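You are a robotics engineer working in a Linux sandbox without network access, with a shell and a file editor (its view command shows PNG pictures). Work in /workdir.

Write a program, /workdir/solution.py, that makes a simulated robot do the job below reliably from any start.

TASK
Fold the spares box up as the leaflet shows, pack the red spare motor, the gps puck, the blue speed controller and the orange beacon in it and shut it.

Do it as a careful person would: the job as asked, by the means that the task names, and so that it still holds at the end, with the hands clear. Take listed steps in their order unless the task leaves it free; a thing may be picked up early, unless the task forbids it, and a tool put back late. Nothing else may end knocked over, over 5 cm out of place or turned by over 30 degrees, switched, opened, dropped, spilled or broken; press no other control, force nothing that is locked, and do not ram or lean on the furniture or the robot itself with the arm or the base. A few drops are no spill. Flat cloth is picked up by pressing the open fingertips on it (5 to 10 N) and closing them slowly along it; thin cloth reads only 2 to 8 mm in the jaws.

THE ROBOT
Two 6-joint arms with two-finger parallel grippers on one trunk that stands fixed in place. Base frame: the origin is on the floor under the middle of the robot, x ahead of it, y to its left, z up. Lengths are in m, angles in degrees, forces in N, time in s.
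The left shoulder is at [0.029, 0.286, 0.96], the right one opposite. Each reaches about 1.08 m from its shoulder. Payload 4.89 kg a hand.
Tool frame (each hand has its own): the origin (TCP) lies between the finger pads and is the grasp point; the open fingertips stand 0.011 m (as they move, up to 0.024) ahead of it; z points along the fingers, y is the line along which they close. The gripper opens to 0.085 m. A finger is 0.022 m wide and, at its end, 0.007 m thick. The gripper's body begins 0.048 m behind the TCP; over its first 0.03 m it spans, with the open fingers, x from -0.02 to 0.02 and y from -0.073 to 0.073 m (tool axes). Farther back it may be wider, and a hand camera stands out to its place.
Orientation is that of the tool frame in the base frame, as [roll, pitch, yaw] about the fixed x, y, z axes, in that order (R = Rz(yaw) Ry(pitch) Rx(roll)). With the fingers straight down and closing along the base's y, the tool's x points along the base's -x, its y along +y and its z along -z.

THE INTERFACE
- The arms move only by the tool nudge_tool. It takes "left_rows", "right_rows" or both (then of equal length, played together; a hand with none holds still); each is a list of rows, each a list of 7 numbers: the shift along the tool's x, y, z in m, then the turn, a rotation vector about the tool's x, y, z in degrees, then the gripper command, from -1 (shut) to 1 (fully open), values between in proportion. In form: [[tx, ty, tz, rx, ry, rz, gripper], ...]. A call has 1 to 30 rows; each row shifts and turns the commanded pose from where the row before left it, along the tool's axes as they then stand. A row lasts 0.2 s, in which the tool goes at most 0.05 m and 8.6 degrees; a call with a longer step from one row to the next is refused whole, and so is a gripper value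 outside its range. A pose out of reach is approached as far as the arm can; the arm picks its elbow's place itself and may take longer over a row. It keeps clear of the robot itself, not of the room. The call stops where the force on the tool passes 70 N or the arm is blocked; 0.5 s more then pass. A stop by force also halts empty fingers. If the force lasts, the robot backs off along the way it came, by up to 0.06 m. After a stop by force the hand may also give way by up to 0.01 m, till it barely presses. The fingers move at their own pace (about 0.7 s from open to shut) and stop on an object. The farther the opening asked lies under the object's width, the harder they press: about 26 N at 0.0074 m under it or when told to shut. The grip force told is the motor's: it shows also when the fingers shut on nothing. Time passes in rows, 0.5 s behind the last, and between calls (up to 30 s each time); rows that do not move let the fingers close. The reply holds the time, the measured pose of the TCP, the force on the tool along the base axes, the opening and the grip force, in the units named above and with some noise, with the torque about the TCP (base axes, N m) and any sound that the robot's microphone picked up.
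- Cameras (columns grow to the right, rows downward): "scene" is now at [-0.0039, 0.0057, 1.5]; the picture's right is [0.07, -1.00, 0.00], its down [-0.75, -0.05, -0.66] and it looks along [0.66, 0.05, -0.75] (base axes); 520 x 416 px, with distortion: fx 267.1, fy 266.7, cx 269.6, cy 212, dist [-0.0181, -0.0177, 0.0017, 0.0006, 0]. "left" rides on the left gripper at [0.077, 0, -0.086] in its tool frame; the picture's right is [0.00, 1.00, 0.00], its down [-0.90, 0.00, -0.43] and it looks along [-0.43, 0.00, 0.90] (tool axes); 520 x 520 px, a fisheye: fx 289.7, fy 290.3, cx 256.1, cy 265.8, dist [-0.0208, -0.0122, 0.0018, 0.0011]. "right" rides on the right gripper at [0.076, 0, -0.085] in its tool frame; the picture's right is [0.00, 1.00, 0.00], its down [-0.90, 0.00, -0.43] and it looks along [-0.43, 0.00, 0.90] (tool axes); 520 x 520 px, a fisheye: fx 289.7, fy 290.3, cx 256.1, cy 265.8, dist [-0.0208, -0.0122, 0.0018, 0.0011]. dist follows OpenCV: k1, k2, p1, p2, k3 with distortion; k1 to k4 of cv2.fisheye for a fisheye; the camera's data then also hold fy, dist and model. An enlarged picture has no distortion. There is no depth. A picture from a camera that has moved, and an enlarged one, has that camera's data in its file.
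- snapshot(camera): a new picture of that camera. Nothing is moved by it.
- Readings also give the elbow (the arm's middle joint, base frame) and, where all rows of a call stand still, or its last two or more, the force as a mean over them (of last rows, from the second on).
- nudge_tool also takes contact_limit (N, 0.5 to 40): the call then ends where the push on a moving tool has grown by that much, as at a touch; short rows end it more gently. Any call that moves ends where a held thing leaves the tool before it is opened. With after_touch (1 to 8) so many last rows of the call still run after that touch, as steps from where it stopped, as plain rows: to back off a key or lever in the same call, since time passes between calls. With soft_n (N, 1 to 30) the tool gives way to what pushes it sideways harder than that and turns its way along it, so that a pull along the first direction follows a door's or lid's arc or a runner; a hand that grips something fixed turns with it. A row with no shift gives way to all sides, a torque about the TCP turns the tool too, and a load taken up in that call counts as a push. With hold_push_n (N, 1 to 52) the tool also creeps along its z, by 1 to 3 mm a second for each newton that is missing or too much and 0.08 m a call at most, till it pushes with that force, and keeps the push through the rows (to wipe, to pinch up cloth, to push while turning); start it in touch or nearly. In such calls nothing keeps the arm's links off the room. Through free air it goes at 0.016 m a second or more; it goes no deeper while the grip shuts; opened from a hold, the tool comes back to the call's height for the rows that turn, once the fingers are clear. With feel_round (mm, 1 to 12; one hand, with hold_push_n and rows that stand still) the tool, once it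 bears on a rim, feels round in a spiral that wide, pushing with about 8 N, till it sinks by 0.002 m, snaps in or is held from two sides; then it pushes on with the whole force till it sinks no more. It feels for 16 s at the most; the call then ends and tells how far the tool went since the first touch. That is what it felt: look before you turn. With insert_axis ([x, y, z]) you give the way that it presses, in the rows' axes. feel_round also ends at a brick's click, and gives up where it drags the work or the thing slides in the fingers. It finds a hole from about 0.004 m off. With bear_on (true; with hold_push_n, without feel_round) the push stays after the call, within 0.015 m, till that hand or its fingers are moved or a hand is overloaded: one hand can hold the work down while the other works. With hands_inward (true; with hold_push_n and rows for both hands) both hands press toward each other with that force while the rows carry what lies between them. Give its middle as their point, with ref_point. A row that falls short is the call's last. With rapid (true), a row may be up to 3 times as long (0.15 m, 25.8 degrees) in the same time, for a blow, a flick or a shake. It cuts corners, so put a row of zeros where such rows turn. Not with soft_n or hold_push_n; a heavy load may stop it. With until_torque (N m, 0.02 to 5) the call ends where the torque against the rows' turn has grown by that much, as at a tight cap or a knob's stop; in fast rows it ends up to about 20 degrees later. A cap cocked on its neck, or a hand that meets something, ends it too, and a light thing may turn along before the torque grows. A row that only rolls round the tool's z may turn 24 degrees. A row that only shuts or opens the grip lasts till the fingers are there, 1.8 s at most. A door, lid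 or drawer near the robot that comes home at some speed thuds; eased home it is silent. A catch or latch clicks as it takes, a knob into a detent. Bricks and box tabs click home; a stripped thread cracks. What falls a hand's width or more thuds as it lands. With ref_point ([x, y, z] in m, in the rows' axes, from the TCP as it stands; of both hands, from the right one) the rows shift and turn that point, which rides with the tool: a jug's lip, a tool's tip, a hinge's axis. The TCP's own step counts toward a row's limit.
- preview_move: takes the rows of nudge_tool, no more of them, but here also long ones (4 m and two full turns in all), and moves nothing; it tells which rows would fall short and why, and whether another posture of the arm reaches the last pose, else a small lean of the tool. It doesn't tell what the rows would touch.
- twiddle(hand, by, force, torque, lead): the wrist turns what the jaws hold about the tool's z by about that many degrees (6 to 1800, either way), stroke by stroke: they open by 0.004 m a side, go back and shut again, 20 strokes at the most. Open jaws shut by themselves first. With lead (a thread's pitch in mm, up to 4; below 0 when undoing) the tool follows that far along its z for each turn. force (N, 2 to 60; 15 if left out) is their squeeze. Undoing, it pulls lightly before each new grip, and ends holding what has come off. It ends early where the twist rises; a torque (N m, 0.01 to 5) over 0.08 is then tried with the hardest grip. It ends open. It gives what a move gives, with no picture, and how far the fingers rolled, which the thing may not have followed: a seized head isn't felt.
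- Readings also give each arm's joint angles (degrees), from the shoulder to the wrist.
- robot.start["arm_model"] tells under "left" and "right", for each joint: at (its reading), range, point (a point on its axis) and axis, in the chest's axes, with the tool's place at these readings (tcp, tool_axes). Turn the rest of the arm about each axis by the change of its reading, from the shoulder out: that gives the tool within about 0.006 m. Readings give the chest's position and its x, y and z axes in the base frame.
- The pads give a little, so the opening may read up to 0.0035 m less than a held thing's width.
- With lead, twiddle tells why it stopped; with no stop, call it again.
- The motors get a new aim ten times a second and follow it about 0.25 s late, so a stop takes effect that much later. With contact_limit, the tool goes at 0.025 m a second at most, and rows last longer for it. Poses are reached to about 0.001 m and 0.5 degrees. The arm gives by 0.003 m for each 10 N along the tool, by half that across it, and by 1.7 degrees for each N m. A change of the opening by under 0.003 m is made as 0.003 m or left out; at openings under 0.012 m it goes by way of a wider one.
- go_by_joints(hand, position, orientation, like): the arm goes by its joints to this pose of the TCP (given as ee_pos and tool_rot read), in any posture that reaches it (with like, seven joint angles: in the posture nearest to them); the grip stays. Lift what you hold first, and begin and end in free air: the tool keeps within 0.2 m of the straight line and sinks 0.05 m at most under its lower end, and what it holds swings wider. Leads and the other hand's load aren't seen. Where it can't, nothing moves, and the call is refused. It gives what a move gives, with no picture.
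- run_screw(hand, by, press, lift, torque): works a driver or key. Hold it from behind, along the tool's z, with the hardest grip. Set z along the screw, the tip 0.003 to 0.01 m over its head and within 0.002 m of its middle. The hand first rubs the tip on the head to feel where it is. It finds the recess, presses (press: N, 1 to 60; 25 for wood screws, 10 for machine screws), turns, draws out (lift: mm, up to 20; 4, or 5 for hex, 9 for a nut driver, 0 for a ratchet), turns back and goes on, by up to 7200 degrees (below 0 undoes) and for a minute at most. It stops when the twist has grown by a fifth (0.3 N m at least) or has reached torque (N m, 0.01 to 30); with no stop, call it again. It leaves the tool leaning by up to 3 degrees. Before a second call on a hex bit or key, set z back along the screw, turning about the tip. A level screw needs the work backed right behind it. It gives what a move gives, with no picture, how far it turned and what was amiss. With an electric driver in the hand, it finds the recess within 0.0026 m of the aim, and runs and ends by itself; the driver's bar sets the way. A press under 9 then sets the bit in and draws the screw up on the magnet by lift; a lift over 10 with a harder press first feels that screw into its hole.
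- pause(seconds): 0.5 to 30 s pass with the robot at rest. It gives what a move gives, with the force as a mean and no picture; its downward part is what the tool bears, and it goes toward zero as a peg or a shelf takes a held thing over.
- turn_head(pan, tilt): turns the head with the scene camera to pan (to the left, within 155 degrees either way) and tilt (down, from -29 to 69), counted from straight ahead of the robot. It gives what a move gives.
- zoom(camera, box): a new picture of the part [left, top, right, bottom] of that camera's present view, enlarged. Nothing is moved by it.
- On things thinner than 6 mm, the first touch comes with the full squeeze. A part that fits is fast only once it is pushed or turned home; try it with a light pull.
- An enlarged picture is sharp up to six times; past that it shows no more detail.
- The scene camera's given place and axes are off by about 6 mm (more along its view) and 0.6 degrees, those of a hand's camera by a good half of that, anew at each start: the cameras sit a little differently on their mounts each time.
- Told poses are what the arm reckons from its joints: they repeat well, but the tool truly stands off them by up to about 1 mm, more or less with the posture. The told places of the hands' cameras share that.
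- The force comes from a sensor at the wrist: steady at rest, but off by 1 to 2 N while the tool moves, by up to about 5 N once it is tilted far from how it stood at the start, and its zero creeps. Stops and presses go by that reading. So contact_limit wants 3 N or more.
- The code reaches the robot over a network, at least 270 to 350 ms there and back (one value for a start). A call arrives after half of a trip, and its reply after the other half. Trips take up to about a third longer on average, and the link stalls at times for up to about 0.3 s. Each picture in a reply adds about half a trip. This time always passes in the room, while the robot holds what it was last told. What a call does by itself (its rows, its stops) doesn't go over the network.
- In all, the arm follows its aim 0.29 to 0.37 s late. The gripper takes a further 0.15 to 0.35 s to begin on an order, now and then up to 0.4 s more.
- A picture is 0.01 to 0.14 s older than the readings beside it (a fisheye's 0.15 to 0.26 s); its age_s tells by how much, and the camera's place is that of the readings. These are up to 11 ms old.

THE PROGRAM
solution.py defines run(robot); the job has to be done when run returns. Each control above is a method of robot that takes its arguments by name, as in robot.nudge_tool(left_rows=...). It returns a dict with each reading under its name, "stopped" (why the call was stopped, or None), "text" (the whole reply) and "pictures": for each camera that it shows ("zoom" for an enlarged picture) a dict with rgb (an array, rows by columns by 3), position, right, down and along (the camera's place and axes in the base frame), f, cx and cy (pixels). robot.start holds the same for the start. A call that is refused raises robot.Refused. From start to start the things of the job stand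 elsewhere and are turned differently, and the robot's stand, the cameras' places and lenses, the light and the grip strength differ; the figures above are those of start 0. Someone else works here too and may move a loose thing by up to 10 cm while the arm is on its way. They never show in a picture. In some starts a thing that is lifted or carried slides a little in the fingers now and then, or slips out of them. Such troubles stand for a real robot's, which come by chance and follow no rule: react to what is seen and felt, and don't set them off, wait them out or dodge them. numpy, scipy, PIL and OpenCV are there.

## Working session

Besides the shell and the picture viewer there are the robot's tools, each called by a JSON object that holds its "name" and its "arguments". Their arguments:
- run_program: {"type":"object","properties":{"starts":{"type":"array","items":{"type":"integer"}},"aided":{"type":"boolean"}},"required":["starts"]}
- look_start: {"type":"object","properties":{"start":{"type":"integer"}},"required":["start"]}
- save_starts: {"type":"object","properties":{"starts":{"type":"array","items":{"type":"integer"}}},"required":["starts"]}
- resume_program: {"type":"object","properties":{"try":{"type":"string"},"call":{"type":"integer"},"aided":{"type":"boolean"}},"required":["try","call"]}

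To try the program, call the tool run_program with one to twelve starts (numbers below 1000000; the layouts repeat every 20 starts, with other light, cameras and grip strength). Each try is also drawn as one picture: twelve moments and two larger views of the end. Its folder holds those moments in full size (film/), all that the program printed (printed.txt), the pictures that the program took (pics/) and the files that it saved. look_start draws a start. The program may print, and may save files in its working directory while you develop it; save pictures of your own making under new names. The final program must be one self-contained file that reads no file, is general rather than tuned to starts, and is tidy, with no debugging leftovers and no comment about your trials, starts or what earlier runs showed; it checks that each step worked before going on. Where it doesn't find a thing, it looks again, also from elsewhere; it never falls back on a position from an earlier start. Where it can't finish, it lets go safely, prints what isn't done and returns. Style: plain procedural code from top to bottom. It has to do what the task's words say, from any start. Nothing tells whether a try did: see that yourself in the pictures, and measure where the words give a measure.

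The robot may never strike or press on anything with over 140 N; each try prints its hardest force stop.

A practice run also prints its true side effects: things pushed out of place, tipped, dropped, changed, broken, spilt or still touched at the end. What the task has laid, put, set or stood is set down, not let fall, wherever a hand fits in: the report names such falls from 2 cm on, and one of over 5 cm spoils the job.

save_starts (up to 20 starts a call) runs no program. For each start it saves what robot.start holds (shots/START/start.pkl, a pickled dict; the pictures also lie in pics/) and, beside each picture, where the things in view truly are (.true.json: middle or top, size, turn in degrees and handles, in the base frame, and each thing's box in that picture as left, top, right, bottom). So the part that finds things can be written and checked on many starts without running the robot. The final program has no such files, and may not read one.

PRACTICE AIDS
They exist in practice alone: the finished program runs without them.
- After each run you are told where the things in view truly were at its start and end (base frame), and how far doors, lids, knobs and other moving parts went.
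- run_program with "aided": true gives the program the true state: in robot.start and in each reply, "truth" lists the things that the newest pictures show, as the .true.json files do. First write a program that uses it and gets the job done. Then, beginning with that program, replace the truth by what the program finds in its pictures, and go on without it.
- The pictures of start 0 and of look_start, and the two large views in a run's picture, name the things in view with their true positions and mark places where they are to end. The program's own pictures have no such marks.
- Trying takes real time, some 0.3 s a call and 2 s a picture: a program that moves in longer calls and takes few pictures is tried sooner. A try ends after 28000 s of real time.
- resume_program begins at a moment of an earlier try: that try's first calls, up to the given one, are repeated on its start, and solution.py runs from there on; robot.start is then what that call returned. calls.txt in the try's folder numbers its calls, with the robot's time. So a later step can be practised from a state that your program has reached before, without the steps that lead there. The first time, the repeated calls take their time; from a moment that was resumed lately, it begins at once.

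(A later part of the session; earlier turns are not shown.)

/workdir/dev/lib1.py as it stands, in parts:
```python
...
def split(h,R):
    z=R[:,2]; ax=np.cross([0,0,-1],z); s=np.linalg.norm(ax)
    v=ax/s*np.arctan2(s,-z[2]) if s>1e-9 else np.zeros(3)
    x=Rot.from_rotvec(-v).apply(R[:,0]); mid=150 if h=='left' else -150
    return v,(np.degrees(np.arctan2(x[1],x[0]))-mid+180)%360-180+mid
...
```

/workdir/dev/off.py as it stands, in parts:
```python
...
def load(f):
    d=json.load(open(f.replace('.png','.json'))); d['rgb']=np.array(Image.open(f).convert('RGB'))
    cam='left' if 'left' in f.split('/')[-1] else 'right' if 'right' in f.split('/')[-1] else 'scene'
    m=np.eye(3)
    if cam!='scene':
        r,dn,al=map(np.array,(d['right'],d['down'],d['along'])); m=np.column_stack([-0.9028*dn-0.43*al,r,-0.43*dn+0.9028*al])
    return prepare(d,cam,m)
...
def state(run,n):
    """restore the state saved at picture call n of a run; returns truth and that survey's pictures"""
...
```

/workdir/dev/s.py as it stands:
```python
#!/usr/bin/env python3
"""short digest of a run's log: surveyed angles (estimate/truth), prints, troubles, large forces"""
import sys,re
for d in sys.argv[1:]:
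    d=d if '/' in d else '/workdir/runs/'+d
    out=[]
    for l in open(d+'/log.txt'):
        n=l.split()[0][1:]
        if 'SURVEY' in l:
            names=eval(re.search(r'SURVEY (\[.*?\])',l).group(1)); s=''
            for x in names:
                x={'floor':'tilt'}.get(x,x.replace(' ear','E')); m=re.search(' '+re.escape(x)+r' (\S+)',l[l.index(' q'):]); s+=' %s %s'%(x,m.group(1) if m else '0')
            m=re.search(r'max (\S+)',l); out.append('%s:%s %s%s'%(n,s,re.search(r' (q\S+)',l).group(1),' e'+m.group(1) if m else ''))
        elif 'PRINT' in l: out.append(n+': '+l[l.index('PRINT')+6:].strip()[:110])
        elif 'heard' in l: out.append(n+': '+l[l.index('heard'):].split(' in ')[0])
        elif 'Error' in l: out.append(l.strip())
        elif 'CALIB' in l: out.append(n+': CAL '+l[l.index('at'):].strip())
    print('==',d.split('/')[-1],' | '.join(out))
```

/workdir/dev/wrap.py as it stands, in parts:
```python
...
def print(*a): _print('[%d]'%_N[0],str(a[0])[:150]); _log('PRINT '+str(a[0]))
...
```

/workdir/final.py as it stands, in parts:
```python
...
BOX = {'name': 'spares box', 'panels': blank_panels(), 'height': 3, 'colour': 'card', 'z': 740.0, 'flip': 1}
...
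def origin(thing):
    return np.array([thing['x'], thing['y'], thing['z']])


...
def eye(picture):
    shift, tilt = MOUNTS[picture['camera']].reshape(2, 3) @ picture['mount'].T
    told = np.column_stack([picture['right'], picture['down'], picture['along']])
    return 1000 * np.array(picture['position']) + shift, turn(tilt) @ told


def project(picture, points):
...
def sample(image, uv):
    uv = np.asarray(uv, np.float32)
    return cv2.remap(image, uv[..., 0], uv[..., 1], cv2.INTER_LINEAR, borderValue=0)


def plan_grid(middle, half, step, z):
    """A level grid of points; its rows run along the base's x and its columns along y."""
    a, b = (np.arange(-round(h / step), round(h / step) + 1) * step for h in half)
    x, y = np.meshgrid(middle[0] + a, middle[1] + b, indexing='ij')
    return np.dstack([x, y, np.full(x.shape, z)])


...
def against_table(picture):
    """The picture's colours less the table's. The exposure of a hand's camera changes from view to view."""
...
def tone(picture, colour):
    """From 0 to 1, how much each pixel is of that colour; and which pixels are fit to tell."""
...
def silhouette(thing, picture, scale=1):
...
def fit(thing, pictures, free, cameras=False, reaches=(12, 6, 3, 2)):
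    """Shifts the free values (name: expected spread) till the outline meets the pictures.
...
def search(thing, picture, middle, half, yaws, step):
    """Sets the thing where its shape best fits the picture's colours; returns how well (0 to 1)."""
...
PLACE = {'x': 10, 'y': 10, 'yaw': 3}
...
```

```bash
cd /workdir; for d in runs/044_start* runs/050_start*; do python3 - $d <<'E'
import sys,re
d=sys.argv[1]; L=[l for l in open(d+'/log.txt')]
idx=[i for i,l in enumerate(L) if 'tuck_inner_wall' in l.split('|')[0]]
seq=[L[i] for i in idx][:14]
s=''
for l in seq[6:12]:
    m=re.search(r'\|[lr] (\S+) e (\S+) F (\S+) w(\d+)',l); y=m.group(1).split(',')[1]; s+=' y%s ey%s Fy%s w%s |'%(y,m.group(2).split(',')[1],m.group(3).split(',')[1],m.group(4))
sv=[l for l in L[idx[0]:] if 'SURVEY' in l][0]; m=re.search(r'top \d+/(\S+) inner \d+/(\S+)',sv)
pre=[l for l in L[:idx[0]] if 'SURVEY' in l][-1]; m0=re.search(r'front (\S+) top (\S+) inner (\S+)',pre); e=re.search(r'ERR (\S+)',pre)
cl=[re.sub(r'.*heard: ','',l.split(' in ')[0])+'@'+l.split()[0][1:] for l in L if 'click' in l]
print(d[5:],s,m.groups() if m else '',m0.groups(),e.group(1) if e else '',cl,L[idx[-1]].split()[0])
E
done
```

```text
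044_start20  y-60.3 ey0.4 Fy-0.4 w36 | y-60.2 ey0.2 Fy-0.2 w36 | y-60.4 ey-0.2 Fy-0.8 w36 | y-60.6 ey-0.5 Fy-0.4 w37 | y-60.3 ey-0.1 Fy-0.2 w37 | y-62.8 ey-0.1 Fy-0.6 w33 | ('80', '99') ('53/52', '56/57', '19/19') -0.5,0.6 ['click, click@180'] [180
044_start21  y-60.6 ey0.2 Fy-0.7 w36 | y-60.1 ey0.3 Fy-0.1 w36 | y-60.0 ey0.2 Fy0.2 w37 | y-60.2 ey0.0 Fy-1.1 w37 | y-60.0 ey0.2 Fy-0.3 w38 | y-63.7 ey-1.1 Fy1.9 w31 | ('80', '99') ('53/52', '55/57', '19/18') -1.2,-0.2 ['click, click@173'] [165
044_start22  y-60.6 ey0.2 Fy-0.8 w36 | y-60.2 ey0.1 Fy-0.2 w36 | y-59.8 ey0.3 Fy-0.3 w36 | y-59.8 ey0.3 Fy-0.6 w36 | y-59.5 ey0.5 Fy-0.1 w37 | y-62.1 ey0.3 Fy2.2 w32 | ('80', '99') ('53/52', '56/57', '19/19') 0.0,-0.4 ['click, click@158'] [150
044_start23  y-61.0 ey-0.3 Fy-0.4 w36 | y-60.1 ey0.1 Fy0.2 w36 | y-60.0 ey0.1 Fy-0.1 w36 | y-59.8 ey0.3 Fy-0.6 w37 | y-59.8 ey0.4 Fy0.0 w37 | y-64.1 ey-1.4 Fy-3.5 w28 | ('80', '99') ('53/52', '56/57', '19/18') -1.0,0.2 ['click, click@177'] [169
044_start24  y-60.8 ey0.0 Fy-2.1 w36 | y-60.4 ey0.1 Fy-2.9 w37 | y-60.3 ey-0.0 Fy-3.0 w38 | y-60.7 ey-0.5 Fy-1.4 w38 | y-60.4 ey-0.3 Fy-1.2 w38 | y-63.2 ey-0.6 Fy-1.0 w33 | ('80', '99') ('53/52', '54/57', '19/18') -0.8,1.3 ['click, click@171'] [163
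044_start25  y-60.6 ey0.2 Fy-0.8 w36 | y-60.8 ey-0.4 Fy-0.9 w36 | y-60.4 ey-0.2 Fy-0.2 w37 | y-60.4 ey-0.2 Fy-0.3 w37 | y-60.0 ey0.1 Fy0.3 w38 | y-62.9 ey-0.3 Fy1.9 w33 | ('80', '99') ('53/52', '54/57', '19/17') -1.0,0.7 ['click, click@165'] [157
044_start26  y-61.5 ey-0.8 Fy-0.4 w36 | y-60.4 ey-0.1 Fy-0.0 w36 | y-60.4 ey-0.2 Fy-0.3 w36 | y-60.0 ey0.1 Fy-0.8 w37 | y-60.0 ey0.1 Fy1.3 w37 | y-62.8 ey-0.2 Fy0.9 w32 | ('79', '100') ('53/52', '56/57', '19/19') 2.0,0.2 ['click, click@223'] [215
044_start27  y-60.0 ey0.8 Fy-0.8 w36 | y-59.5 ey0.9 Fy-0.2 w36 | y-59.7 ey0.6 Fy-0.7 w36 | y-59.6 ey0.6 Fy-1.2 w37 | y-59.6 ey0.6 Fy-0.1 w37 | y-62.2 ey0.4 Fy2.3 w32 | ('79', '100') ('53/52', '54/57', '19/17') 0.4,-0.1 ['click, click@178'] [170
044_start29  y-61.3 ey-0.6 Fy0.2 w36 | y-60.8 ey-0.5 Fy0.7 w36 | y-60.9 ey-0.8 Fy2.4 w36 | y-60.3 ey-0.2 Fy1.7 w36 | y-60.5 ey-0.5 Fy3.5 w36 | y-63.0 ey-0.3 Fy4.7 w32 | ('80', '99') ('53/52', '57/57', '19/20') 0.0,-0.9 ['click, click@204'] [196
044_start30  y-60.4 ey0.3 Fy-0.8 w36 | y-59.9 ey0.4 Fy-1.8 w36 | y-59.8 ey0.4 Fy-0.8 w36 | y-60.0 ey0.2 Fy-1.7 w37 | y-59.9 ey0.2 Fy-1.1 w37 | y-62.4 ey0.3 Fy-1.7 w32 | ('79', '100') ('52/52', '56/57', '19/19') -0.3,0.0 ['click, click@191'] [183
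044_start32  y-60.8 ey-0.1 Fy-1.0 w36 | y-59.9 ey0.4 Fy-0.8 w36 | y-60.0 ey0.2 Fy-0.0 w36 | y-59.9 ey0.3 Fy-0.2 w36 | y-60.0 ey0.1 Fy0.2 w37 | y-62.7 ey-0.1 Fy-0.6 w32 | ('80', '99') ('53/52', '54/57', '19/17') 0.2,0.4 ['click, click@206'] [198
044_start33  y-60.6 ey0.2 Fy-0.8 w36 | y-60.6 ey-0.1 Fy-0.3 w36 | y-60.6 ey-0.3 Fy-0.4 w36 | y-60.5 ey-0.2 Fy-1.0 w37 | y-60.4 ey-0.2 Fy0.7 w37 | y-63.0 ey-0.4 Fy-0.8 w32 | ('80', '99') ('53/52', '55/57', '19/19') 0.4,0.9 ['click, click@228'] [220
050_start115  y-59.9 ey0.2 Fy2.8 w36 | y-62.3 ey0.4 Fy2.1 w31 | y-64.5 ey0.7 Fy3.5 w26 | y-65.9 ey1.5 Fy7.4 w24 | y-68.4 ey1.5 Fy6.4 w20 | y-74.1 ey-0.8 Fy0.1 w9 | ('80', '99') ('53/52', '56/57', '19/19') 1.1,-0.9 ['click, click@203'] [195
050_start200  y-60.6 ey-0.4 Fy-3.4 w37 | y-62.9 ey-0.4 Fy-3.8 w33 | y-64.2 ey0.8 Fy-7.6 w30 | y-67.2 ey0.3 Fy-4.9 w24 | y-69.3 ey0.6 Fy-3.3 w19 | y-74.4 ey-1.1 Fy-5.3 w9 | ('79', '100') ('53/52', '55/56', '19/18') -1.4,0.7 ['click, click@200'] [192
050_start205  y-59.7 ey0.4 Fy-0.6 w37 | y-61.9 ey0.6 Fy-3.4 w34 | y-64.1 ey0.9 Fy0.8 w28 | y-66.5 ey0.9 Fy2.2 w23 | y-69.7 ey0.3 Fy0.1 w17 | y-73.7 ey-0.3 Fy-1.2 w9 | ('79', '100') ('53/52', '55/57', '19/18') -0.5,0.1 ['click, click@166'] [158
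050_start206  y-60.0 ey0.2 Fy0.3 w38 | y-62.6 ey0.1 Fy1.9 w33 | y-65.4 ey-0.2 Fy2.1 w27 | y-66.0 ey1.6 Fy6.0 w26 | y-68.0 ey2.0 Fy6.7 w23 | y-72.7 ey0.3 Fy4.1 w14 | ('71', '102') ('53/52', '54/56', '19/18') 0.2,-0.0 ['click, click@298'] [290
050_start207  y-60.0 ey0.1 Fy1.1 w37 | y-62.3 ey0.2 Fy3.1 w32 | y-64.7 ey0.3 Fy-0.1 w27 | y-65.6 ey1.7 Fy6.7 w26 | y-68.5 ey1.3 Fy4.7 w21 | y-74.3 ey-0.9 Fy-1.2 w9 | ('80', '99') ('53/51', '56/57', '19/20') 0.5,0.1 ['click, click@179'] [171
050_start213  y-59.9 ey0.2 Fy2.6 w37 | y-62.6 ey-0.0 Fy4.4 w32 | y-64.9 ey0.3 Fy6.0 w27 | y-65.8 ey1.7 Fy10.5 w26 | y-69.1 ey0.8 Fy9.5 w21 | y-75.0 ey-1.6 Fy3.9 w9 | ('80', '99') ('53/52', '54/57', '19/18') 0.4,-0.4 ['click, click@238'] [230
050_start218  y-60.3 ey-0.2 Fy2.6 w36 | y-62.0 ey0.5 Fy3.9 w32 | y-64.3 ey0.8 Fy5.7 w26 | y-70.0 ey-2.3 Fy3.7 w16 | y-69.4 ey0.8 Fy5.1 w18 | y-73.5 ey-0.0 Fy4.0 w9 | ('79', '100') ('53/52', '55/57', '19/18') 1.3,-0.9 ['click, click@229'] [221
050_start219  y-59.9 ey0.2 Fy1.7 w36 | y-62.9 ey-0.1 Fy-0.5 w30 | y-64.8 ey0.4 Fy-0.7 w27 | y-66.8 ey0.8 Fy1.7 w22 | y-69.3 ey0.7 Fy1.9 w17 | y-73.3 ey-0.1 Fy-0.0 w9 | ('78', '101') ('53/52', '54/57', '19/18') -1.4,-0.2 ['click, click@175'] [167
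```

```bash
cd /workdir; for r in 200 219 115 206 205 213 218 207; do echo == $r; grep -h "DROP\|SPARE.*\(left1\|right1\|2 \|4 \)\|PRINT\|TROUBLE" runs/050_start$r/log.txt | awk '/DROP/{d=1} d' | python3 -c "
import sys,re
out=[];last=None;watch=None
for l in sys.stdin:
    n=l.split()[0][1:]
    if 'DROP' in l: watch=l.split()[3]; out.append('\n'+n+' '+l.split('DROP')[1].strip()); last=None
    elif 'SPARE '+str(watch) in l:
        m=re.search(r'(left|right)\d (\w+)(?: at \S+)?(?: err (\S+))?(?: true \[\S+ \S+ (\S+)\] tilt (\S+))?',l); s='%s e%s z%s t%s'%(m.group(2)[0],m.group(3),m.group(4),m.group(5))
        if m.group(2)=='True' and len(out[-1])<200: out[-1]+=' | '+s
    elif 'PRINT' in l and 'test drop' not in l: out[-1]+=' | !'+l.split(':')[-1].strip()[-22:]
print(' '.join(out)[1:])
"; done | cut -c1-260; awk '{n=substr($1,2)+0} n>=430 && n<=446' runs/050_start219/log.txt | cut -c1-200
```

```text
== 200
301 red at -53.3,-86.0 z 74 | T e4.2,-0.8,0.0 z0.754 t90 | T e2.9,3.7,0.0 z0.757 t90 
331 white at -12.7,-28.8 z 74 | T e1.4,1.7,0.0 z0.752 t0 | T e1.4,-0.4,0.0 z0.752 t0 | T e0.6,2.0,0.0 z0.752 t0 
361 blue at -86.7,27.0 z 92 | T e2.0,6.7,21.5 z0.757 t121 | T e2.0,4.0,-0.6 z0.757 t121 | !had to be drawn clear. | T e-0.9,6.4,1.7 z0.757 t90 
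389 orange at -10.0,-31.0 z 44 | T e2.0,1.8,-0.3 z0.752 t0 | !not where it was seen. | T e2.0,1.5,-0.7 z0.752 t0
== 219
== 115
303 red at -165.4,197.8 z 92 | T e-1.1,-0.9,-0.0 z0.751 t0 | T e-0.2,2.4,-0.0 z0.751 t0 | T e-1.9,-2.0,-0.0 z0.754 t0 
339 white at -130.0,237.2 z 158 | T e-0.8,1.1,0.0 z0.749 t0 | T e-1.7,2.0,0.0 z0.749 t0 | !had to be drawn clear. | T e-1.4,0.3,0.0 z0.749 t0 | !not where it was seen. | T e-1.5,2.1,0.0 z0.749 t0 | T e-2.4,2.0,0.0 z0.749 t0 
407 blue at -23.1,-69.6 z 74 | T e-0.7,-1.9,-0.5 z0.751 t180 | T e-0.7,-3.3,0.5 z0.751 t180 | T e-1.7,-1.6,0.5 z0.751 t180 
437 orange at -89.7,-50.8 z 74 | T e-1.1,0.3,0.2 z0.749 t180 | T e-0.6,-0.5,-0.1 z0.752 t180
== 206
399 red at -130.0,53.2 z 92 | T e1.1,-0.5,-0.0 z0.754 t90 | T e4.1,-0.8,-0.0 z0.754 t90 | T e-3.8,-3.4,-0.0 z0.757 t90 
435 white at -155.3,242.3 z 116 | T e-1.1,-0.6,-0.0 z0.749 t0 | T e-0.6,-3.2,0.0 z0.752 t0 
465 blue at 1.0,-77.8 z 74 | T e-0.4,4.2,-19.4 z0.754 t90 | T e-6.5,-5.3,0.9 z0.757 t90 | !sed the orange beacon. | T e-6.7,-5.0,-0.2 z0.757 t90 | !d thing left the tool. | T e-6.2,-5.1,0.6 z0.757 t90
== 205
267 red at -96.6,43.0 z 92 | T e3.0,-0.3,0.0 z0.751 t0 | T e0.1,-3.3,0.0 z0.754 t0 
297 white at -85.3,38.0 z 92 | T e0.9,-4.9,0.0 z0.752 t180 | T e2.9,-3.3,0.0 z0.752 t180 | !had to be drawn clear. | T e0.0,-3.0,0.0 z0.752 t180 
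324 blue at -12.8,-80.5 z 74 | T e0.4,0.8,-0.2 z0.748 t0 | T e0.5,0.4,1.1 z0.751 t0 
354 orange at -108.5,-59.6 z 74 | T e0.3,-0.5,0.6 z0.749 t0 | T e-0.3,-0.5,-1.0 z0.752 t0
== 213
== 218
331 red at -117.7,401.2 z 44 | T e0.9,1.0,0.0 z0.751 t0 | T e-1.8,-1.8,-0.0 z0.754 t0 
362 white at -130.0,156.3 z 158 | T e-1.4,0.6,-0.0 z0.749 t0 | T e-1.2,2.2,-0.0 z0.749 t0 | !had to be drawn clear. | T e-0.4,1.0,-0.0 z0.749 t0 | T e-1.7,-0.8,-0.0 z0.752 t0 
412 blue at -34.8,5.3 z 44 | T e-1.0,-3.5,2.3 z0.76 t20 | T e-0.6,-4.9,0.6 z0.76 t20 | !had to be drawn clear. | T e-2.3,0.4,-1.4 z0.751 t0 
439 orange at 36.4,-57.9 z 74 | T e-1.2,-0.5,-0.0 z0.752 t180 | T e-0.4,0.2,-0.2 z0.752 t180 | T e-1.2,-0.2,-0.1 z0.752 t180 | !he box has been moved. | ! work to shut the lid.
== 207
281 red at -79.4,42.0 z 92 | T e-0.9,-6.8,0.0 z0.754 t162 | T e0.3,-4.5,0.0 z0.754 t162 | !had to be drawn clear. | T e-1.5,-5.2,0.0 z0.754 t162 
308 white at -112.8,41.1 z 92 | T e-0.2,-1.4,-0.0 z0.749 t180 | T e-0.7,-3.1,0.0 z0.752 t180 
338 blue at 38.0,-25.0 z 74 | T e-0.5,0.2,0.7 z0.751 t0 | T e-0.7,-2.3,-0.2 z0.751 t0 | !had to be drawn clear. | T e-0.4,0.0,0.8 z0.751 t0 
365 orange at -23.8,-51.6 z 74 | T e-2.3,-5.9,89.3 z0.765 t90 | T e-4.7,-8.4,87.5 z0.765 t90 | T e-2.1,-4.4,87.2 z0.765 t90
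[430 939] move:1508<travel:542 |l -50.5,-64.7,75.3 e 0.3,-0.4,0.3 F -0.4,-0.5,-0.2 w64 |r 105.9,457.4,240.0 e 0.2,-0.3,-0.0 F -0.7,-0.1,0.0 w0
[431 939] SPARE orange left1 True at 645,129 err 30.5,2.9,89.8 true [0.614, 0.126, 0.801] tilt 5
[432 942] move:1508<pick_up:849 |l -70.9,-77.7,74.8 e -0.3,-0.1,-0.2 F 0.2,-0.3,0.2 w50
[433 945] move:1508<draw_clear:829 |l -71.0,-77.7,71.6 e -0.4,-0.1,-0.2 F 0.2,-0.3,0.2 w0
[434 946] move:1508<draw_clear:830 |l -71.3,-79.9,51.0 e -0.8,1.4,19.0 F 8.2,0.4,42.9 w0
[435 947] move:1508<touch_down:578 |l -72.5,-80.8,51.8 e -2.1,0.6,19.8 F -0.5,1.7,5.4 w0 True
[436 949] move:1508<draw_clear:833 |l -69.8,-106.7,49.2 e -0.2,-0.3,17.2 F 0.0,-0.3,0.2 w0
[437 951] move:1508<draw_clear:834 |l -70.0,-106.8,109.6 e -0.3,-0.3,17.6 F 0.0,-0.3,0.0 w0
[437 951] PRINT While packing: the orange beacon had to be drawn clear.
[438 956] move:1508<travel:542 |l -0.5,-39.5,232.5 e -0.5,0.6,17.5 F -0.0,-0.5,0.2 w0 |r -0.3,189.7,214.7 e -0.3,-0.2,-0.3 F 0.0,0.6,0.6 w0
[440 956] SPARE red left1 True at 534,24 err 0.9,-2.3,-0.0 true [0.533, 0.026, 0.754] tilt 0
[440 956] SPARE white left1 True at 603,27 err 0.0,-1.4,0.0 true [0.603, 0.028, 0.752] tilt 0
[440 956] SPARE blue left1 True at 536,82 err 1.2,0.3,0.0 true [0.535, 0.082, 0.751] tilt 0
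[440 956] SPARE orange left1 True at 623,119 err 8.2,-9.8,3.5 true [0.615, 0.129, 0.801] tilt 4
[441 962] move:1508<travel:542 |l -47.9,-63.7,73.6 e 0.4,0.4,-1.4 F -0.4,-0.3,0.1 w64 |r 112.6,459.3,240.7 e -0.0,0.3,0.7 F -0.9,0.2,0.8 w0
[442 962] SPARE orange left1 True at 647,130 err 32.2,1.0,87.8 true [0.615, 0.129, 0.801] tilt 4
[443 966] move:1508<pick_up:849 |l -72.9,-75.1,75.1 e -0.8,0.5,0.1 F 0.0,-0.5,0.5 w64
[444 969] move:1508<draw_clear:829 |l -73.0,-74.9,70.3 e -0.9,0.6,1.6 F 0.3,-0.1,3.3 w0
[445 971] move:1508<draw_clear:830 |l -74.4,-76.9,69.6 e 0.0,0.0,0.0 F 1.5,-0.5,5.7 w0 TROUBLE stopped in row 2 (left hand): the force on the tool passed its limit at 81 N (the readings are from after
[445 971] PRINT While packing: stopped in row 2 (left hand): the force on the tool passed its limit at 81 N (the readings are from after the stop).
[446 975] move:1508<travel:542 |l -0.2,-40.3,214.3 e -0.2,-0.3,-0.7 F -0.3,-0.3,0.6 w0 |r -0.3,190.1,214.9 e -0.3,0.0,-0.1 F -1.1,0.8,1.2 w0Traceback (most recent call last):
  File "<string>", line 8, in <module>
    m=re.search(r'(left|right)\d (\w+)(?: at \S+)?(?: err (\S+))?(?: true \[\S+ \S+ (\S+)\] tilt (\S+))?',l); s='%s e%s z%s t%s'%(m.group(2)[0],m.group(3),m.group(4),m.group(5))
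                                                                                                                                  ^^^^^^^
AttributeError: 'NoneType' object has no attribute 'group'
Traceback (most recent call last):
  File "<string>", line 8, in <module>
    m=re.search(r'(left|right)\d (\w+)(?: at \S+)?(?: err (\S+))?(?: true \[\S+ \S+ (\S+)\] tilt (\S+))?',l); s='%s e%s z%s t%s'%(m.group(2)[0],m.group(3),m.group(4),m.group(5))
                                                                                                                                  ^^^^^^^
AttributeError: 'NoneType' object has no attribute 'group'
```

```bash
cd /workdir; awk '{n=substr($1,2)+0} n>=456 && n<=470' runs/050_start218/log.txt | grep -v "SPARE\|move:" | sed 's/front 9.*backE- [0-9/?]*//' | cut -c1-200;  awk '{n=substr($1,2)+0} n>=476 && n<=487' runs/050_start219/log.txt | grep -v "SPARE\|move:" | sed 's/front 9.*backE- [0-9/?]*//'| cut -c1-200; awk '{n=substr($1,2)+0} n>=392 && n<=397' runs/050_start200/log.txt | cut -c1-160; ls runs/050_start218/*.pkl | tail -12 | xargs -n1 basename | tr '\n' ' '; ls runs/050_start219/*.pkl | tail -12 | xargs -n1 basename | tr '\n' ' '; cat dev/t6.py | head -40
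```

```text
[461 962] locate at 506,35,175.3 z740.6  tilt 0/0 ERR 7.4,-5.0 max 20.1
[461 962] PRINT While trying to shut the lid: the box has been moved.
[466 966] SURVEY ['back', 'lid'] q0.94 at 508,38,179.5 z740.6  tilt 0/0 ERR 0.8,-0.6 max 1.3
[466 966] PRINT It did not work to shut the lid.
[468 972] locate at 508,38,179.5 z740.6  tilt 0/0 ERR 1.0,-0.8 max 1.4
[480 1042] PRINT While trying to shut the lid: the box is not to be seen.
[484 1046] SURVEY ['back', 'lid'] q0.94 at 573,56,178.4 z741.3  tilt 1/0 ERR -0.9,0.0 max 1.5
[484 1046] PRINT It did not work to shut the lid.
[486 1050] locate at 573,56,178.4 z741.3  tilt 1/0 ERR -0.8,0.2 max 1.5
[392 837] move:1508<travel:542 |l 0.1,189.9,215.1 e 0.1,-0.0,0.1 F 0.4,-0.1,-0.3 w0 |r 1.1,-39.4,213.7 e 1.1,0.7,-1.3 F 0.8,-0.3,-1.4 w0
[394 837] SPARE red right1 True at 539,-24 err 2.5,3.7,0.0 true [0.536, -0.028, 0.757] tilt 90
[394 837] SPARE white right1 True at 604,-32 err 1.2,1.5,0.0 true [0.603, -0.033, 0.752] tilt 0
[394 837] SPARE blue right1 True at 637,-61 err -0.6,6.2,2.1 true [0.638, -0.067, 0.757] tilt 90
[394 837] SPARE orange right1 True at 587,-89 err 2.0,1.8,-0.3 true [0.585, -0.091, 0.752] tilt 0
[395 842] move:1508<travel:542 |l 120.8,463.4,239.8 e -0.7,0.5,-0.2 F -0.2,0.3,-0.2 w0 |r -10.2,-27.7,74.8 e 0.5,0.0,-0.2 F -0.4,0.2,-1.0 w50
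[396 842] SPARE orange right1 False true [0.585, -0.091, 0.752] tilt 0
[396 842] PRINT While packing: the orange beacon is not where it was seen.
[397 847] move:1508<travel:542 |l -0.1,190.0,215.6 e -0.1,0.1,0.6 F 0.3,0.4,0.0 w0 |r -0.4,-40.1,215.7 e -0.4,-0.1,0.7 F 0.6,0.6,-1.1 w0
st_457.pkl st_458.pkl st_460.pkl st_461.pkl st_463.pkl st_464.pkl st_465.pkl st_466.pkl st_468.pkl st_486.pkl st_487.pkl st_488.pkl st_465.pkl st_476.pkl st_477.pkl st_479.pkl st_480.pkl st_482.pkl st_483.pkl st_484.pkl st_486.pkl st_504.pkl st_505.pkl st_506.pkl exec(open('/workdir/dev/off.py').read())
exec(open('/workdir/src/d_look.py').read())
def names_():
    near,far=('right','left') if BOX['flip']>0 else ('left','right')
    M={'front':'front wall','top':'wall top','inner':'inner wall','back':'back wall','lid':'lid','flap':'lid flap'}
    for a,w in (('+',near),('-',far)): M.update({'side'+a:w+' side','wing'+a:w+' lid wing','front ear'+a:w+' front ear','back ear'+a:w+' back ear'})
    return M
if __name__=='__main__':
  for run,n in (('040_start0',117),('040_start0',145),('040_start2',97),('040_start2',115),('040_start19',103),('040_start19',121),('039_start0',112),('039_start6',151),('038_start2',89)):
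    S=state(run,n); P=[load(S['files'][k]) for k in (n-2,n-1,n)]; t=time.time()
    for a in '+-':
        if BOX['back ear'+a]==0: BOX['back ear'+a]=-12.
        if 40<BOX['front ear'+a]<60: BOX['front ear'+a]=88.
    locate(P)
    names=['side+','side-','front ear+','front ear-','back ear+','back ear-']
    for name in names: sweep(name,np.arange(-16,131,4),P)
    q=fit(BOX, P, {**PLACE, **{name: 4 for name in names}}, reaches=(5, 3, 2))[1]
    M=names_(); print(run,n,' '.join('%.0f/%s'%(BOX[k],S['truth'].get(M[k],{}).get('now')) for k in names),round(q,2),round(time.time()-t,1))
```

```bash
cd /workdir; cat dev/off.py; cat > dev/t20.py <<'E'
__name__='x'
exec(open('/workdir/dev/t6.py').read())
from PIL import Image
ims=[]
for run,n in (('050_start218',460),('050_start219',479),('050_start219',486),('050_start115',None),('050_start207',None)):
    if n is None:
        n=[int(l.split()[0][1:]) for l in open('/workdir/runs/'+run+'/log.txt') if 'locate' in l][-1]
    S=state(run,n); P=load(S['files'][n]); b=dict(BOX)
    print(run,n,{k:round(BOX[k]) for k in ('floor','back','lid','flap','wing+','wing-')},{k:v.get('now') for k,v in S['truth'].items() if k in('back wall','lid','lid flap')})
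    m=silhouette(BOX,P); im=np.array(P['rgb']).copy(); im[(cv2.dilate(m,np.ones((3,3)))-m)>0]=(0,255,0)
    v,ok=tone(P,'card'); t=np.dstack([v*255*ok,v*255*ok,np.maximum(v*255*ok,(1-ok)*160)]).astype(np.uint8)
    print(' fit',fit(BOX,[P],PLACE),origin(BOX)-origin(b),BOX['yaw']-b['yaw'])
    ims.append(np.vstack([im,t]))
S=state('050_start200',396); P=load(S['files'][396]); v,ok=tone(P,'orange'); print(P['table'])
x=np.vstack([np.array(P['rgb']),np.dstack([v*255*ok]*3).astype(np.uint8)]); h=ims[0].shape[0]
Image.fromarray(np.hstack(ims[:3]+[cv2.resize(x,(h//2,h))])).save('/workdir/pics/m.png')
E
python3 dev/t20.py
```

```text
import json,glob,time,sys,os
from PIL import Image
for _f in ('a_head','b_vision'): exec(open('/workdir/src/%s.py'%_f).read())
np.set_printoptions(precision=2,suppress=True,linewidth=200)
def load(f):
    d=json.load(open(f.replace('.png','.json'))); d['rgb']=np.array(Image.open(f).convert('RGB'))
    cam='left' if 'left' in f.split('/')[-1] else 'right' if 'right' in f.split('/')[-1] else 'scene'
    m=np.eye(3)
    if cam!='scene':
        r,dn,al=map(np.array,(d['right'],d['down'],d['along'])); m=np.column_stack([-0.9028*dn-0.43*al,r,-0.43*dn+0.9028*al])
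    return prepare(d,cam,m)
def true_pose(T):
    T={t['name']:t for t in T}
    M={'spares box':(0,0),'spares box front wall':(0,-76.6),'spares box back wall':(0,76.6),'spares box left side':(-91.5,0),'spares box right side':(91.5,0),'spares box lid':(0,125.6),'spares box lid flap':(0,268.7),'spares box left lid wing':(-87,197.4),'spares box right lid wing':(87,197.4)}
    a=np.array([complex(*M[n]) for n in M if n in T]); b=1000*np.array([complex(*T[n].get('pivot',T[n]['centre'])[:2]) for n in M if n in T])
    q=((b-b.mean())*np.conj(a-a.mean())).sum(); q/=abs(q); c=b.mean()-q*a.mean()
    return np.array([c.real,c.imag,np.degrees(np.angle(q))])
def overlay(thing,pic,k=2,reach=3):
    im=cv2.resize(np.array(pic['rgb']),None,fx=k,fy=k,interpolation=cv2.INTER_CUBIC)
    for pts in surface(thing,'corners'):
        ring=pts[:,1]; ring=np.concatenate([np.linspace(a,b,8) for a,b in zip(ring,np.roll(ring,-1,0))])
        cv2.polylines(im,[np.int32(np.clip((project(pic,ring)+.5)*k-.5,-3000,3000)*16)],True,(0,255,255),1,cv2.LINE_AA,4)
    i,f,n,seen,v=outline_matches(thing,pic,reach)
    for q in seen: cv2.circle(im,tuple(np.int32(((q+.5)*k-.5)*16)),20,(255,0,0),-1,cv2.LINE_AA,4)
    return im
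def sheet(ims,cols,out='/workdir/pics/m.png'):
    h=max(i.shape[0] for i in ims); w=max(i.shape[1] for i in ims); rows=-(-len(ims)//cols)
    S=np.zeros((rows*h,cols*w,3),np.uint8)
    for k,i in enumerate(ims): S[k//cols*h:k//cols*h+i.shape[0],k%cols*w:k%cols*w+i.shape[1]]=i
    Image.fromarray(S).save(out)
import pickle,re
def state(run,n):
    """restore the state saved at picture call n of a run; returns truth and that survey's pictures"""
    d='/workdir/runs/'+run; S=pickle.load(open(d+'/st_%03d.pkl'%n,'rb'))
    BOX.update(S['BOX']); TABLE.update(S['TABLE']); TABLE.update(colour=S['TC']['scene']) if 'scene' in S.get('TC',{}) else 0
    for k in MOUNTS: MOUNTS[k][:]=S['MOUNTS'][k]
    for s,t in zip(SPARES,S['SPARES']): s.update(t)
    calls=[int(l.split()[0]) for l in open(d+'/calls.txt') if re.search(r' s (zoom|snapshot)',l)]
    files=[f for f in sorted(glob.glob(d+'/pics/*.png')) if '/000_' not in f]
    S['files']=dict(zip(calls,files)); S['ok']=len(calls)==len(files)
    return S
050_start218 460 {'floor': 0, 'back': 42, 'lid': 0, 'flap': 58, 'wing+': 102, 'wing-': 101} {'lid flap': 57.2, 'lid': -0.6}
 fit (167, np.float64(0.5235109717868338)) [0.1  0.13 0.  ] 0.022600478470820917
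050_start219 479 {'floor': 1, 'back': 42, 'lid': 0, 'flap': 56, 'wing+': 102, 'wing-': 100} {'lid flap': 55.8, 'lid': -1.5}
 fit (183, np.float64(0.538235294117647)) [-0.07  0.04  0.  ] 0.08370993810373761
050_start219 486 {'floor': 1, 'back': 33, 'lid': -1, 'flap': 56, 'wing+': 102, 'wing-': 100} {'lid flap': 55.8, 'lid': -1.5}
 fit (315, np.float64(0.9692307692307692)) [-0.1  -0.14  0.  ] -0.0211364577333768
050_start115 460 {'floor': 0, 'back': 42, 'lid': 0, 'flap': 58, 'wing+': 101, 'wing-': 103} {'lid flap': 58.6, 'lid': 0.4}
 fit (320, np.float64(0.975609756097561)) [0.05 0.29 0.  ] -0.055737130373728405
050_start207 386 {'floor': 0, 'back': 42, 'lid': 0, 'flap': 56, 'wing+': 102, 'wing-': 101} {'lid flap': 56.2, 'lid': 0.3}
 fit (319, np.float64(0.9755351681957186)) [ 0.14 -0.07  0.  ] -0.14077706737225526
[-0.01  0.09  5.16]
```

View /workdir/pics/m.png

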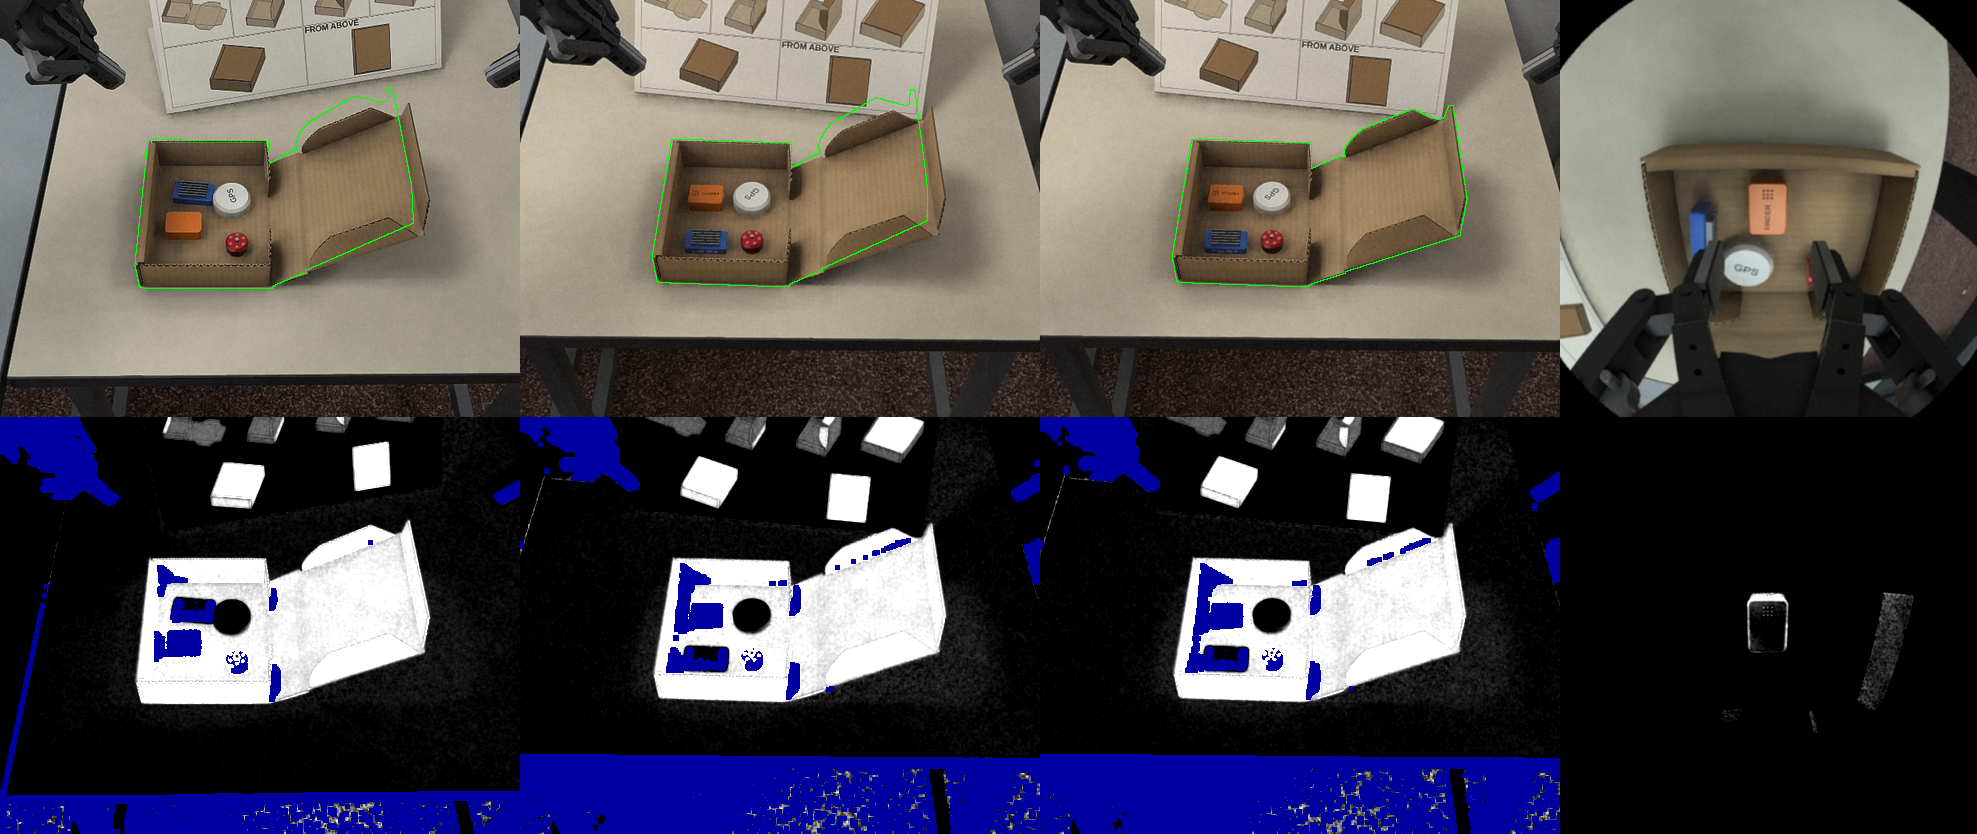

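```bash
cd /workdir; cat > dev/t21.py <<'E'
"""colour of the beacon's top (and of the card) in all close hand views of the wrapper runs"""
__name__='x'
exec(open('/workdir/dev/t6.py').read())
R=[]
for d in sorted(glob.glob('/workdir/runs/0[45]*')):
    run=os.path.basename(d)
    if not os.path.exists(d+'/log.txt') or run[:3] not in('044','050'): continue
    for l in open(d+'/log.txt'):
        m=re.match(r'\[(\d+) \d+\] SPARE orange (left|right)1 (\w+).*true \[(\S+), (\S+), (\S+)\]',l)
        if not m: continue
        n=int(m.group(1)); S=state(run,n)
        if not S['ok']: continue
        P=load(S['files'][n]); c=1000*np.array([float(m.group(k)) for k in (4,5,6)])
        H=against_table(P); g=plan_grid(c,(10,10),2,c[2]+9); v=np.median(sample(H,project(P,g)).reshape(-1,3),0)
        card=H[(silhouette(BOX,P)>0)&(tone(P,'card')[0]>0.9)&(P['hue'][...,2]>3.5)]
        cw=card[:,0]+card[:,1] if len(card)>500 else np.zeros(1)
        R.append((v[0]+v[1],run,n,m.group(3),v,np.linalg.norm(eye(P)[0]-c),np.median(card,0) if len(card)>500 else None,np.percentile(cw,90)))
R.sort(key=lambda r:r[0]); print(len(R))
for r in R[:14]+R[len(R)//2:len(R)//2+2]: print('%.2f'%r[0],*r[1:5],'d%.0f'%r[5],r[6],'%.2f'%r[7])
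E
python3 dev/t21.py
```

```text
209
-0.15 044_start33 377 False [-0.05 -0.1  -1.87] d617 [ 0.14  0.17 -0.72] 0.36
-0.14 044_start33 320 False [-0.04 -0.1  -1.87] d618 [ 0.14  0.18 -0.6 ] 0.36
-0.13 044_start33 362 False [-0.04 -0.09 -1.86] d617 [ 0.14  0.17 -0.69] 0.36
-0.13 044_start33 331 False [-0.04 -0.09 -1.89] d618 [ 0.14  0.18 -0.6 ] 0.36
-0.12 044_start33 346 False [-0.03 -0.09 -1.9 ] d618 [ 0.14  0.18 -0.64] 0.37
-0.08 050_start200 336 False [-0.   -0.08 -1.78] d572 [ 0.14  0.17 -0.69] 0.38
-0.08 050_start200 306 False [-0.02 -0.06 -1.78] d574 [ 0.14  0.17 -0.62] 0.37
-0.08 050_start200 292 False [-0.02 -0.05 -1.77] d572 [ 0.14  0.17 -0.61] 0.37
-0.07 050_start200 322 False [-0.   -0.07 -1.78] d574 [ 0.14  0.17 -0.64] 0.37
-0.06 050_start200 379 False [-0.02 -0.05 -1.77] d572 [ 0.14  0.17 -0.72] 0.37
-0.06 050_start200 366 False [-0.01 -0.05 -1.82] d571 [ 0.14  0.17 -0.69] 0.37
-0.06 050_start200 352 False [-0.01 -0.05 -1.78] d573 [ 0.14  0.17 -0.67] 0.37
-0.05 044_start21 266 False [ 0.05 -0.1  -2.36] d589 [ 0.15  0.19 -0.67] 0.40
-0.05 044_start29 306 False [ 0.   -0.06 -1.65] d566 [ 0.14  0.17 -0.66] 0.39
0.94 044_start21 327 False [ 0.3   0.64 -0.28] d188 None 0.00
0.95 044_start22 308 True [ 0.48  0.48 -0.27] d185 [ 0.16  0.21 -0.75] 0.40
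```

```bash
cd /workdir; sed -i 's/^R.sort/R=[r for r in R if r[5]<420 and r[0]>0.2]; R.sort/' dev/t21.py; python3 dev/t21.py; python3 - <<'E'
from PIL import Image; import numpy as np,glob
exec(open('/workdir/dev/off.py').read())
S=state('050_start200',396); P=load(S['files'][396]); H=against_table(P)
print(P['rgb'][255,260],H[255,260],P['rgb'][240,250],H[240,250],P['rgb'][230,330],H[230,330],P['rgb'][300,420],H[300,420])
E
```

```text
163
0.46 050_start207 343 False [ 0.28  0.18 -0.16] d337 [ 0.14  0.17 -0.75] 0.37
0.46 050_start207 356 False [ 0.28  0.18 -0.16] d337 [ 0.14  0.17 -0.77] 0.37
0.46 050_start207 271 False [ 0.28  0.18 -0.16] d337 [ 0.14  0.18 -0.67] 0.36
0.46 050_start207 329 False [ 0.28  0.18 -0.16] d337 [ 0.14  0.17 -0.73] 0.37
0.46 050_start207 286 False [ 0.28  0.18 -0.16] d338 [ 0.14  0.17 -0.69] 0.36
0.46 050_start207 313 False [ 0.28  0.18 -0.16] d338 [ 0.14  0.18 -0.69] 0.37
0.46 050_start207 299 False [ 0.28  0.18 -0.16] d335 [ 0.14  0.18 -0.69] 0.37
0.53 050_start206 456 False [ 0.22  0.31 -0.2 ] d344 [ 0.13  0.16 -0.7 ] 0.34
0.53 050_start206 470 False [ 0.21  0.32 -0.21] d345 [ 0.13  0.17 -0.7 ] 0.34
0.53 050_start206 486 False [ 0.22  0.31 -0.21] d344 [ 0.13  0.16 -0.73] 0.34
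0.54 050_start200 396 False [ 0.35  0.19 -0.14] d185 [ 0.14  0.17 -0.61] 0.52
0.57 050_start206 390 False [ 0.26  0.31 -0.21] d343 [ 0.13  0.17 -0.62] 0.33
0.58 050_start206 404 False [ 0.26  0.32 -0.21] d343 [ 0.13  0.17 -0.64] 0.34
0.60 050_start206 440 False [ 0.28  0.31 -0.21] d344 [ 0.13  0.16 -0.66] 0.34
1.06 044_start24 315 False [ 0.47  0.6  -0.25] d346 [ 0.14  0.17 -0.8 ] 0.36
1.07 050_start206 502 True [ 0.44  0.63 -0.35] d180 [ 0.15  0.19 -0.71] 0.40
[189 136 104] [ 0.33  0.17 -0.22] [195 132  95] [ 0.38  0.23 -0.23] [123 108  82] [ 0.14  0.17 -0.43] [72 56 36] [ 0.23  0.29 -1.02]
```

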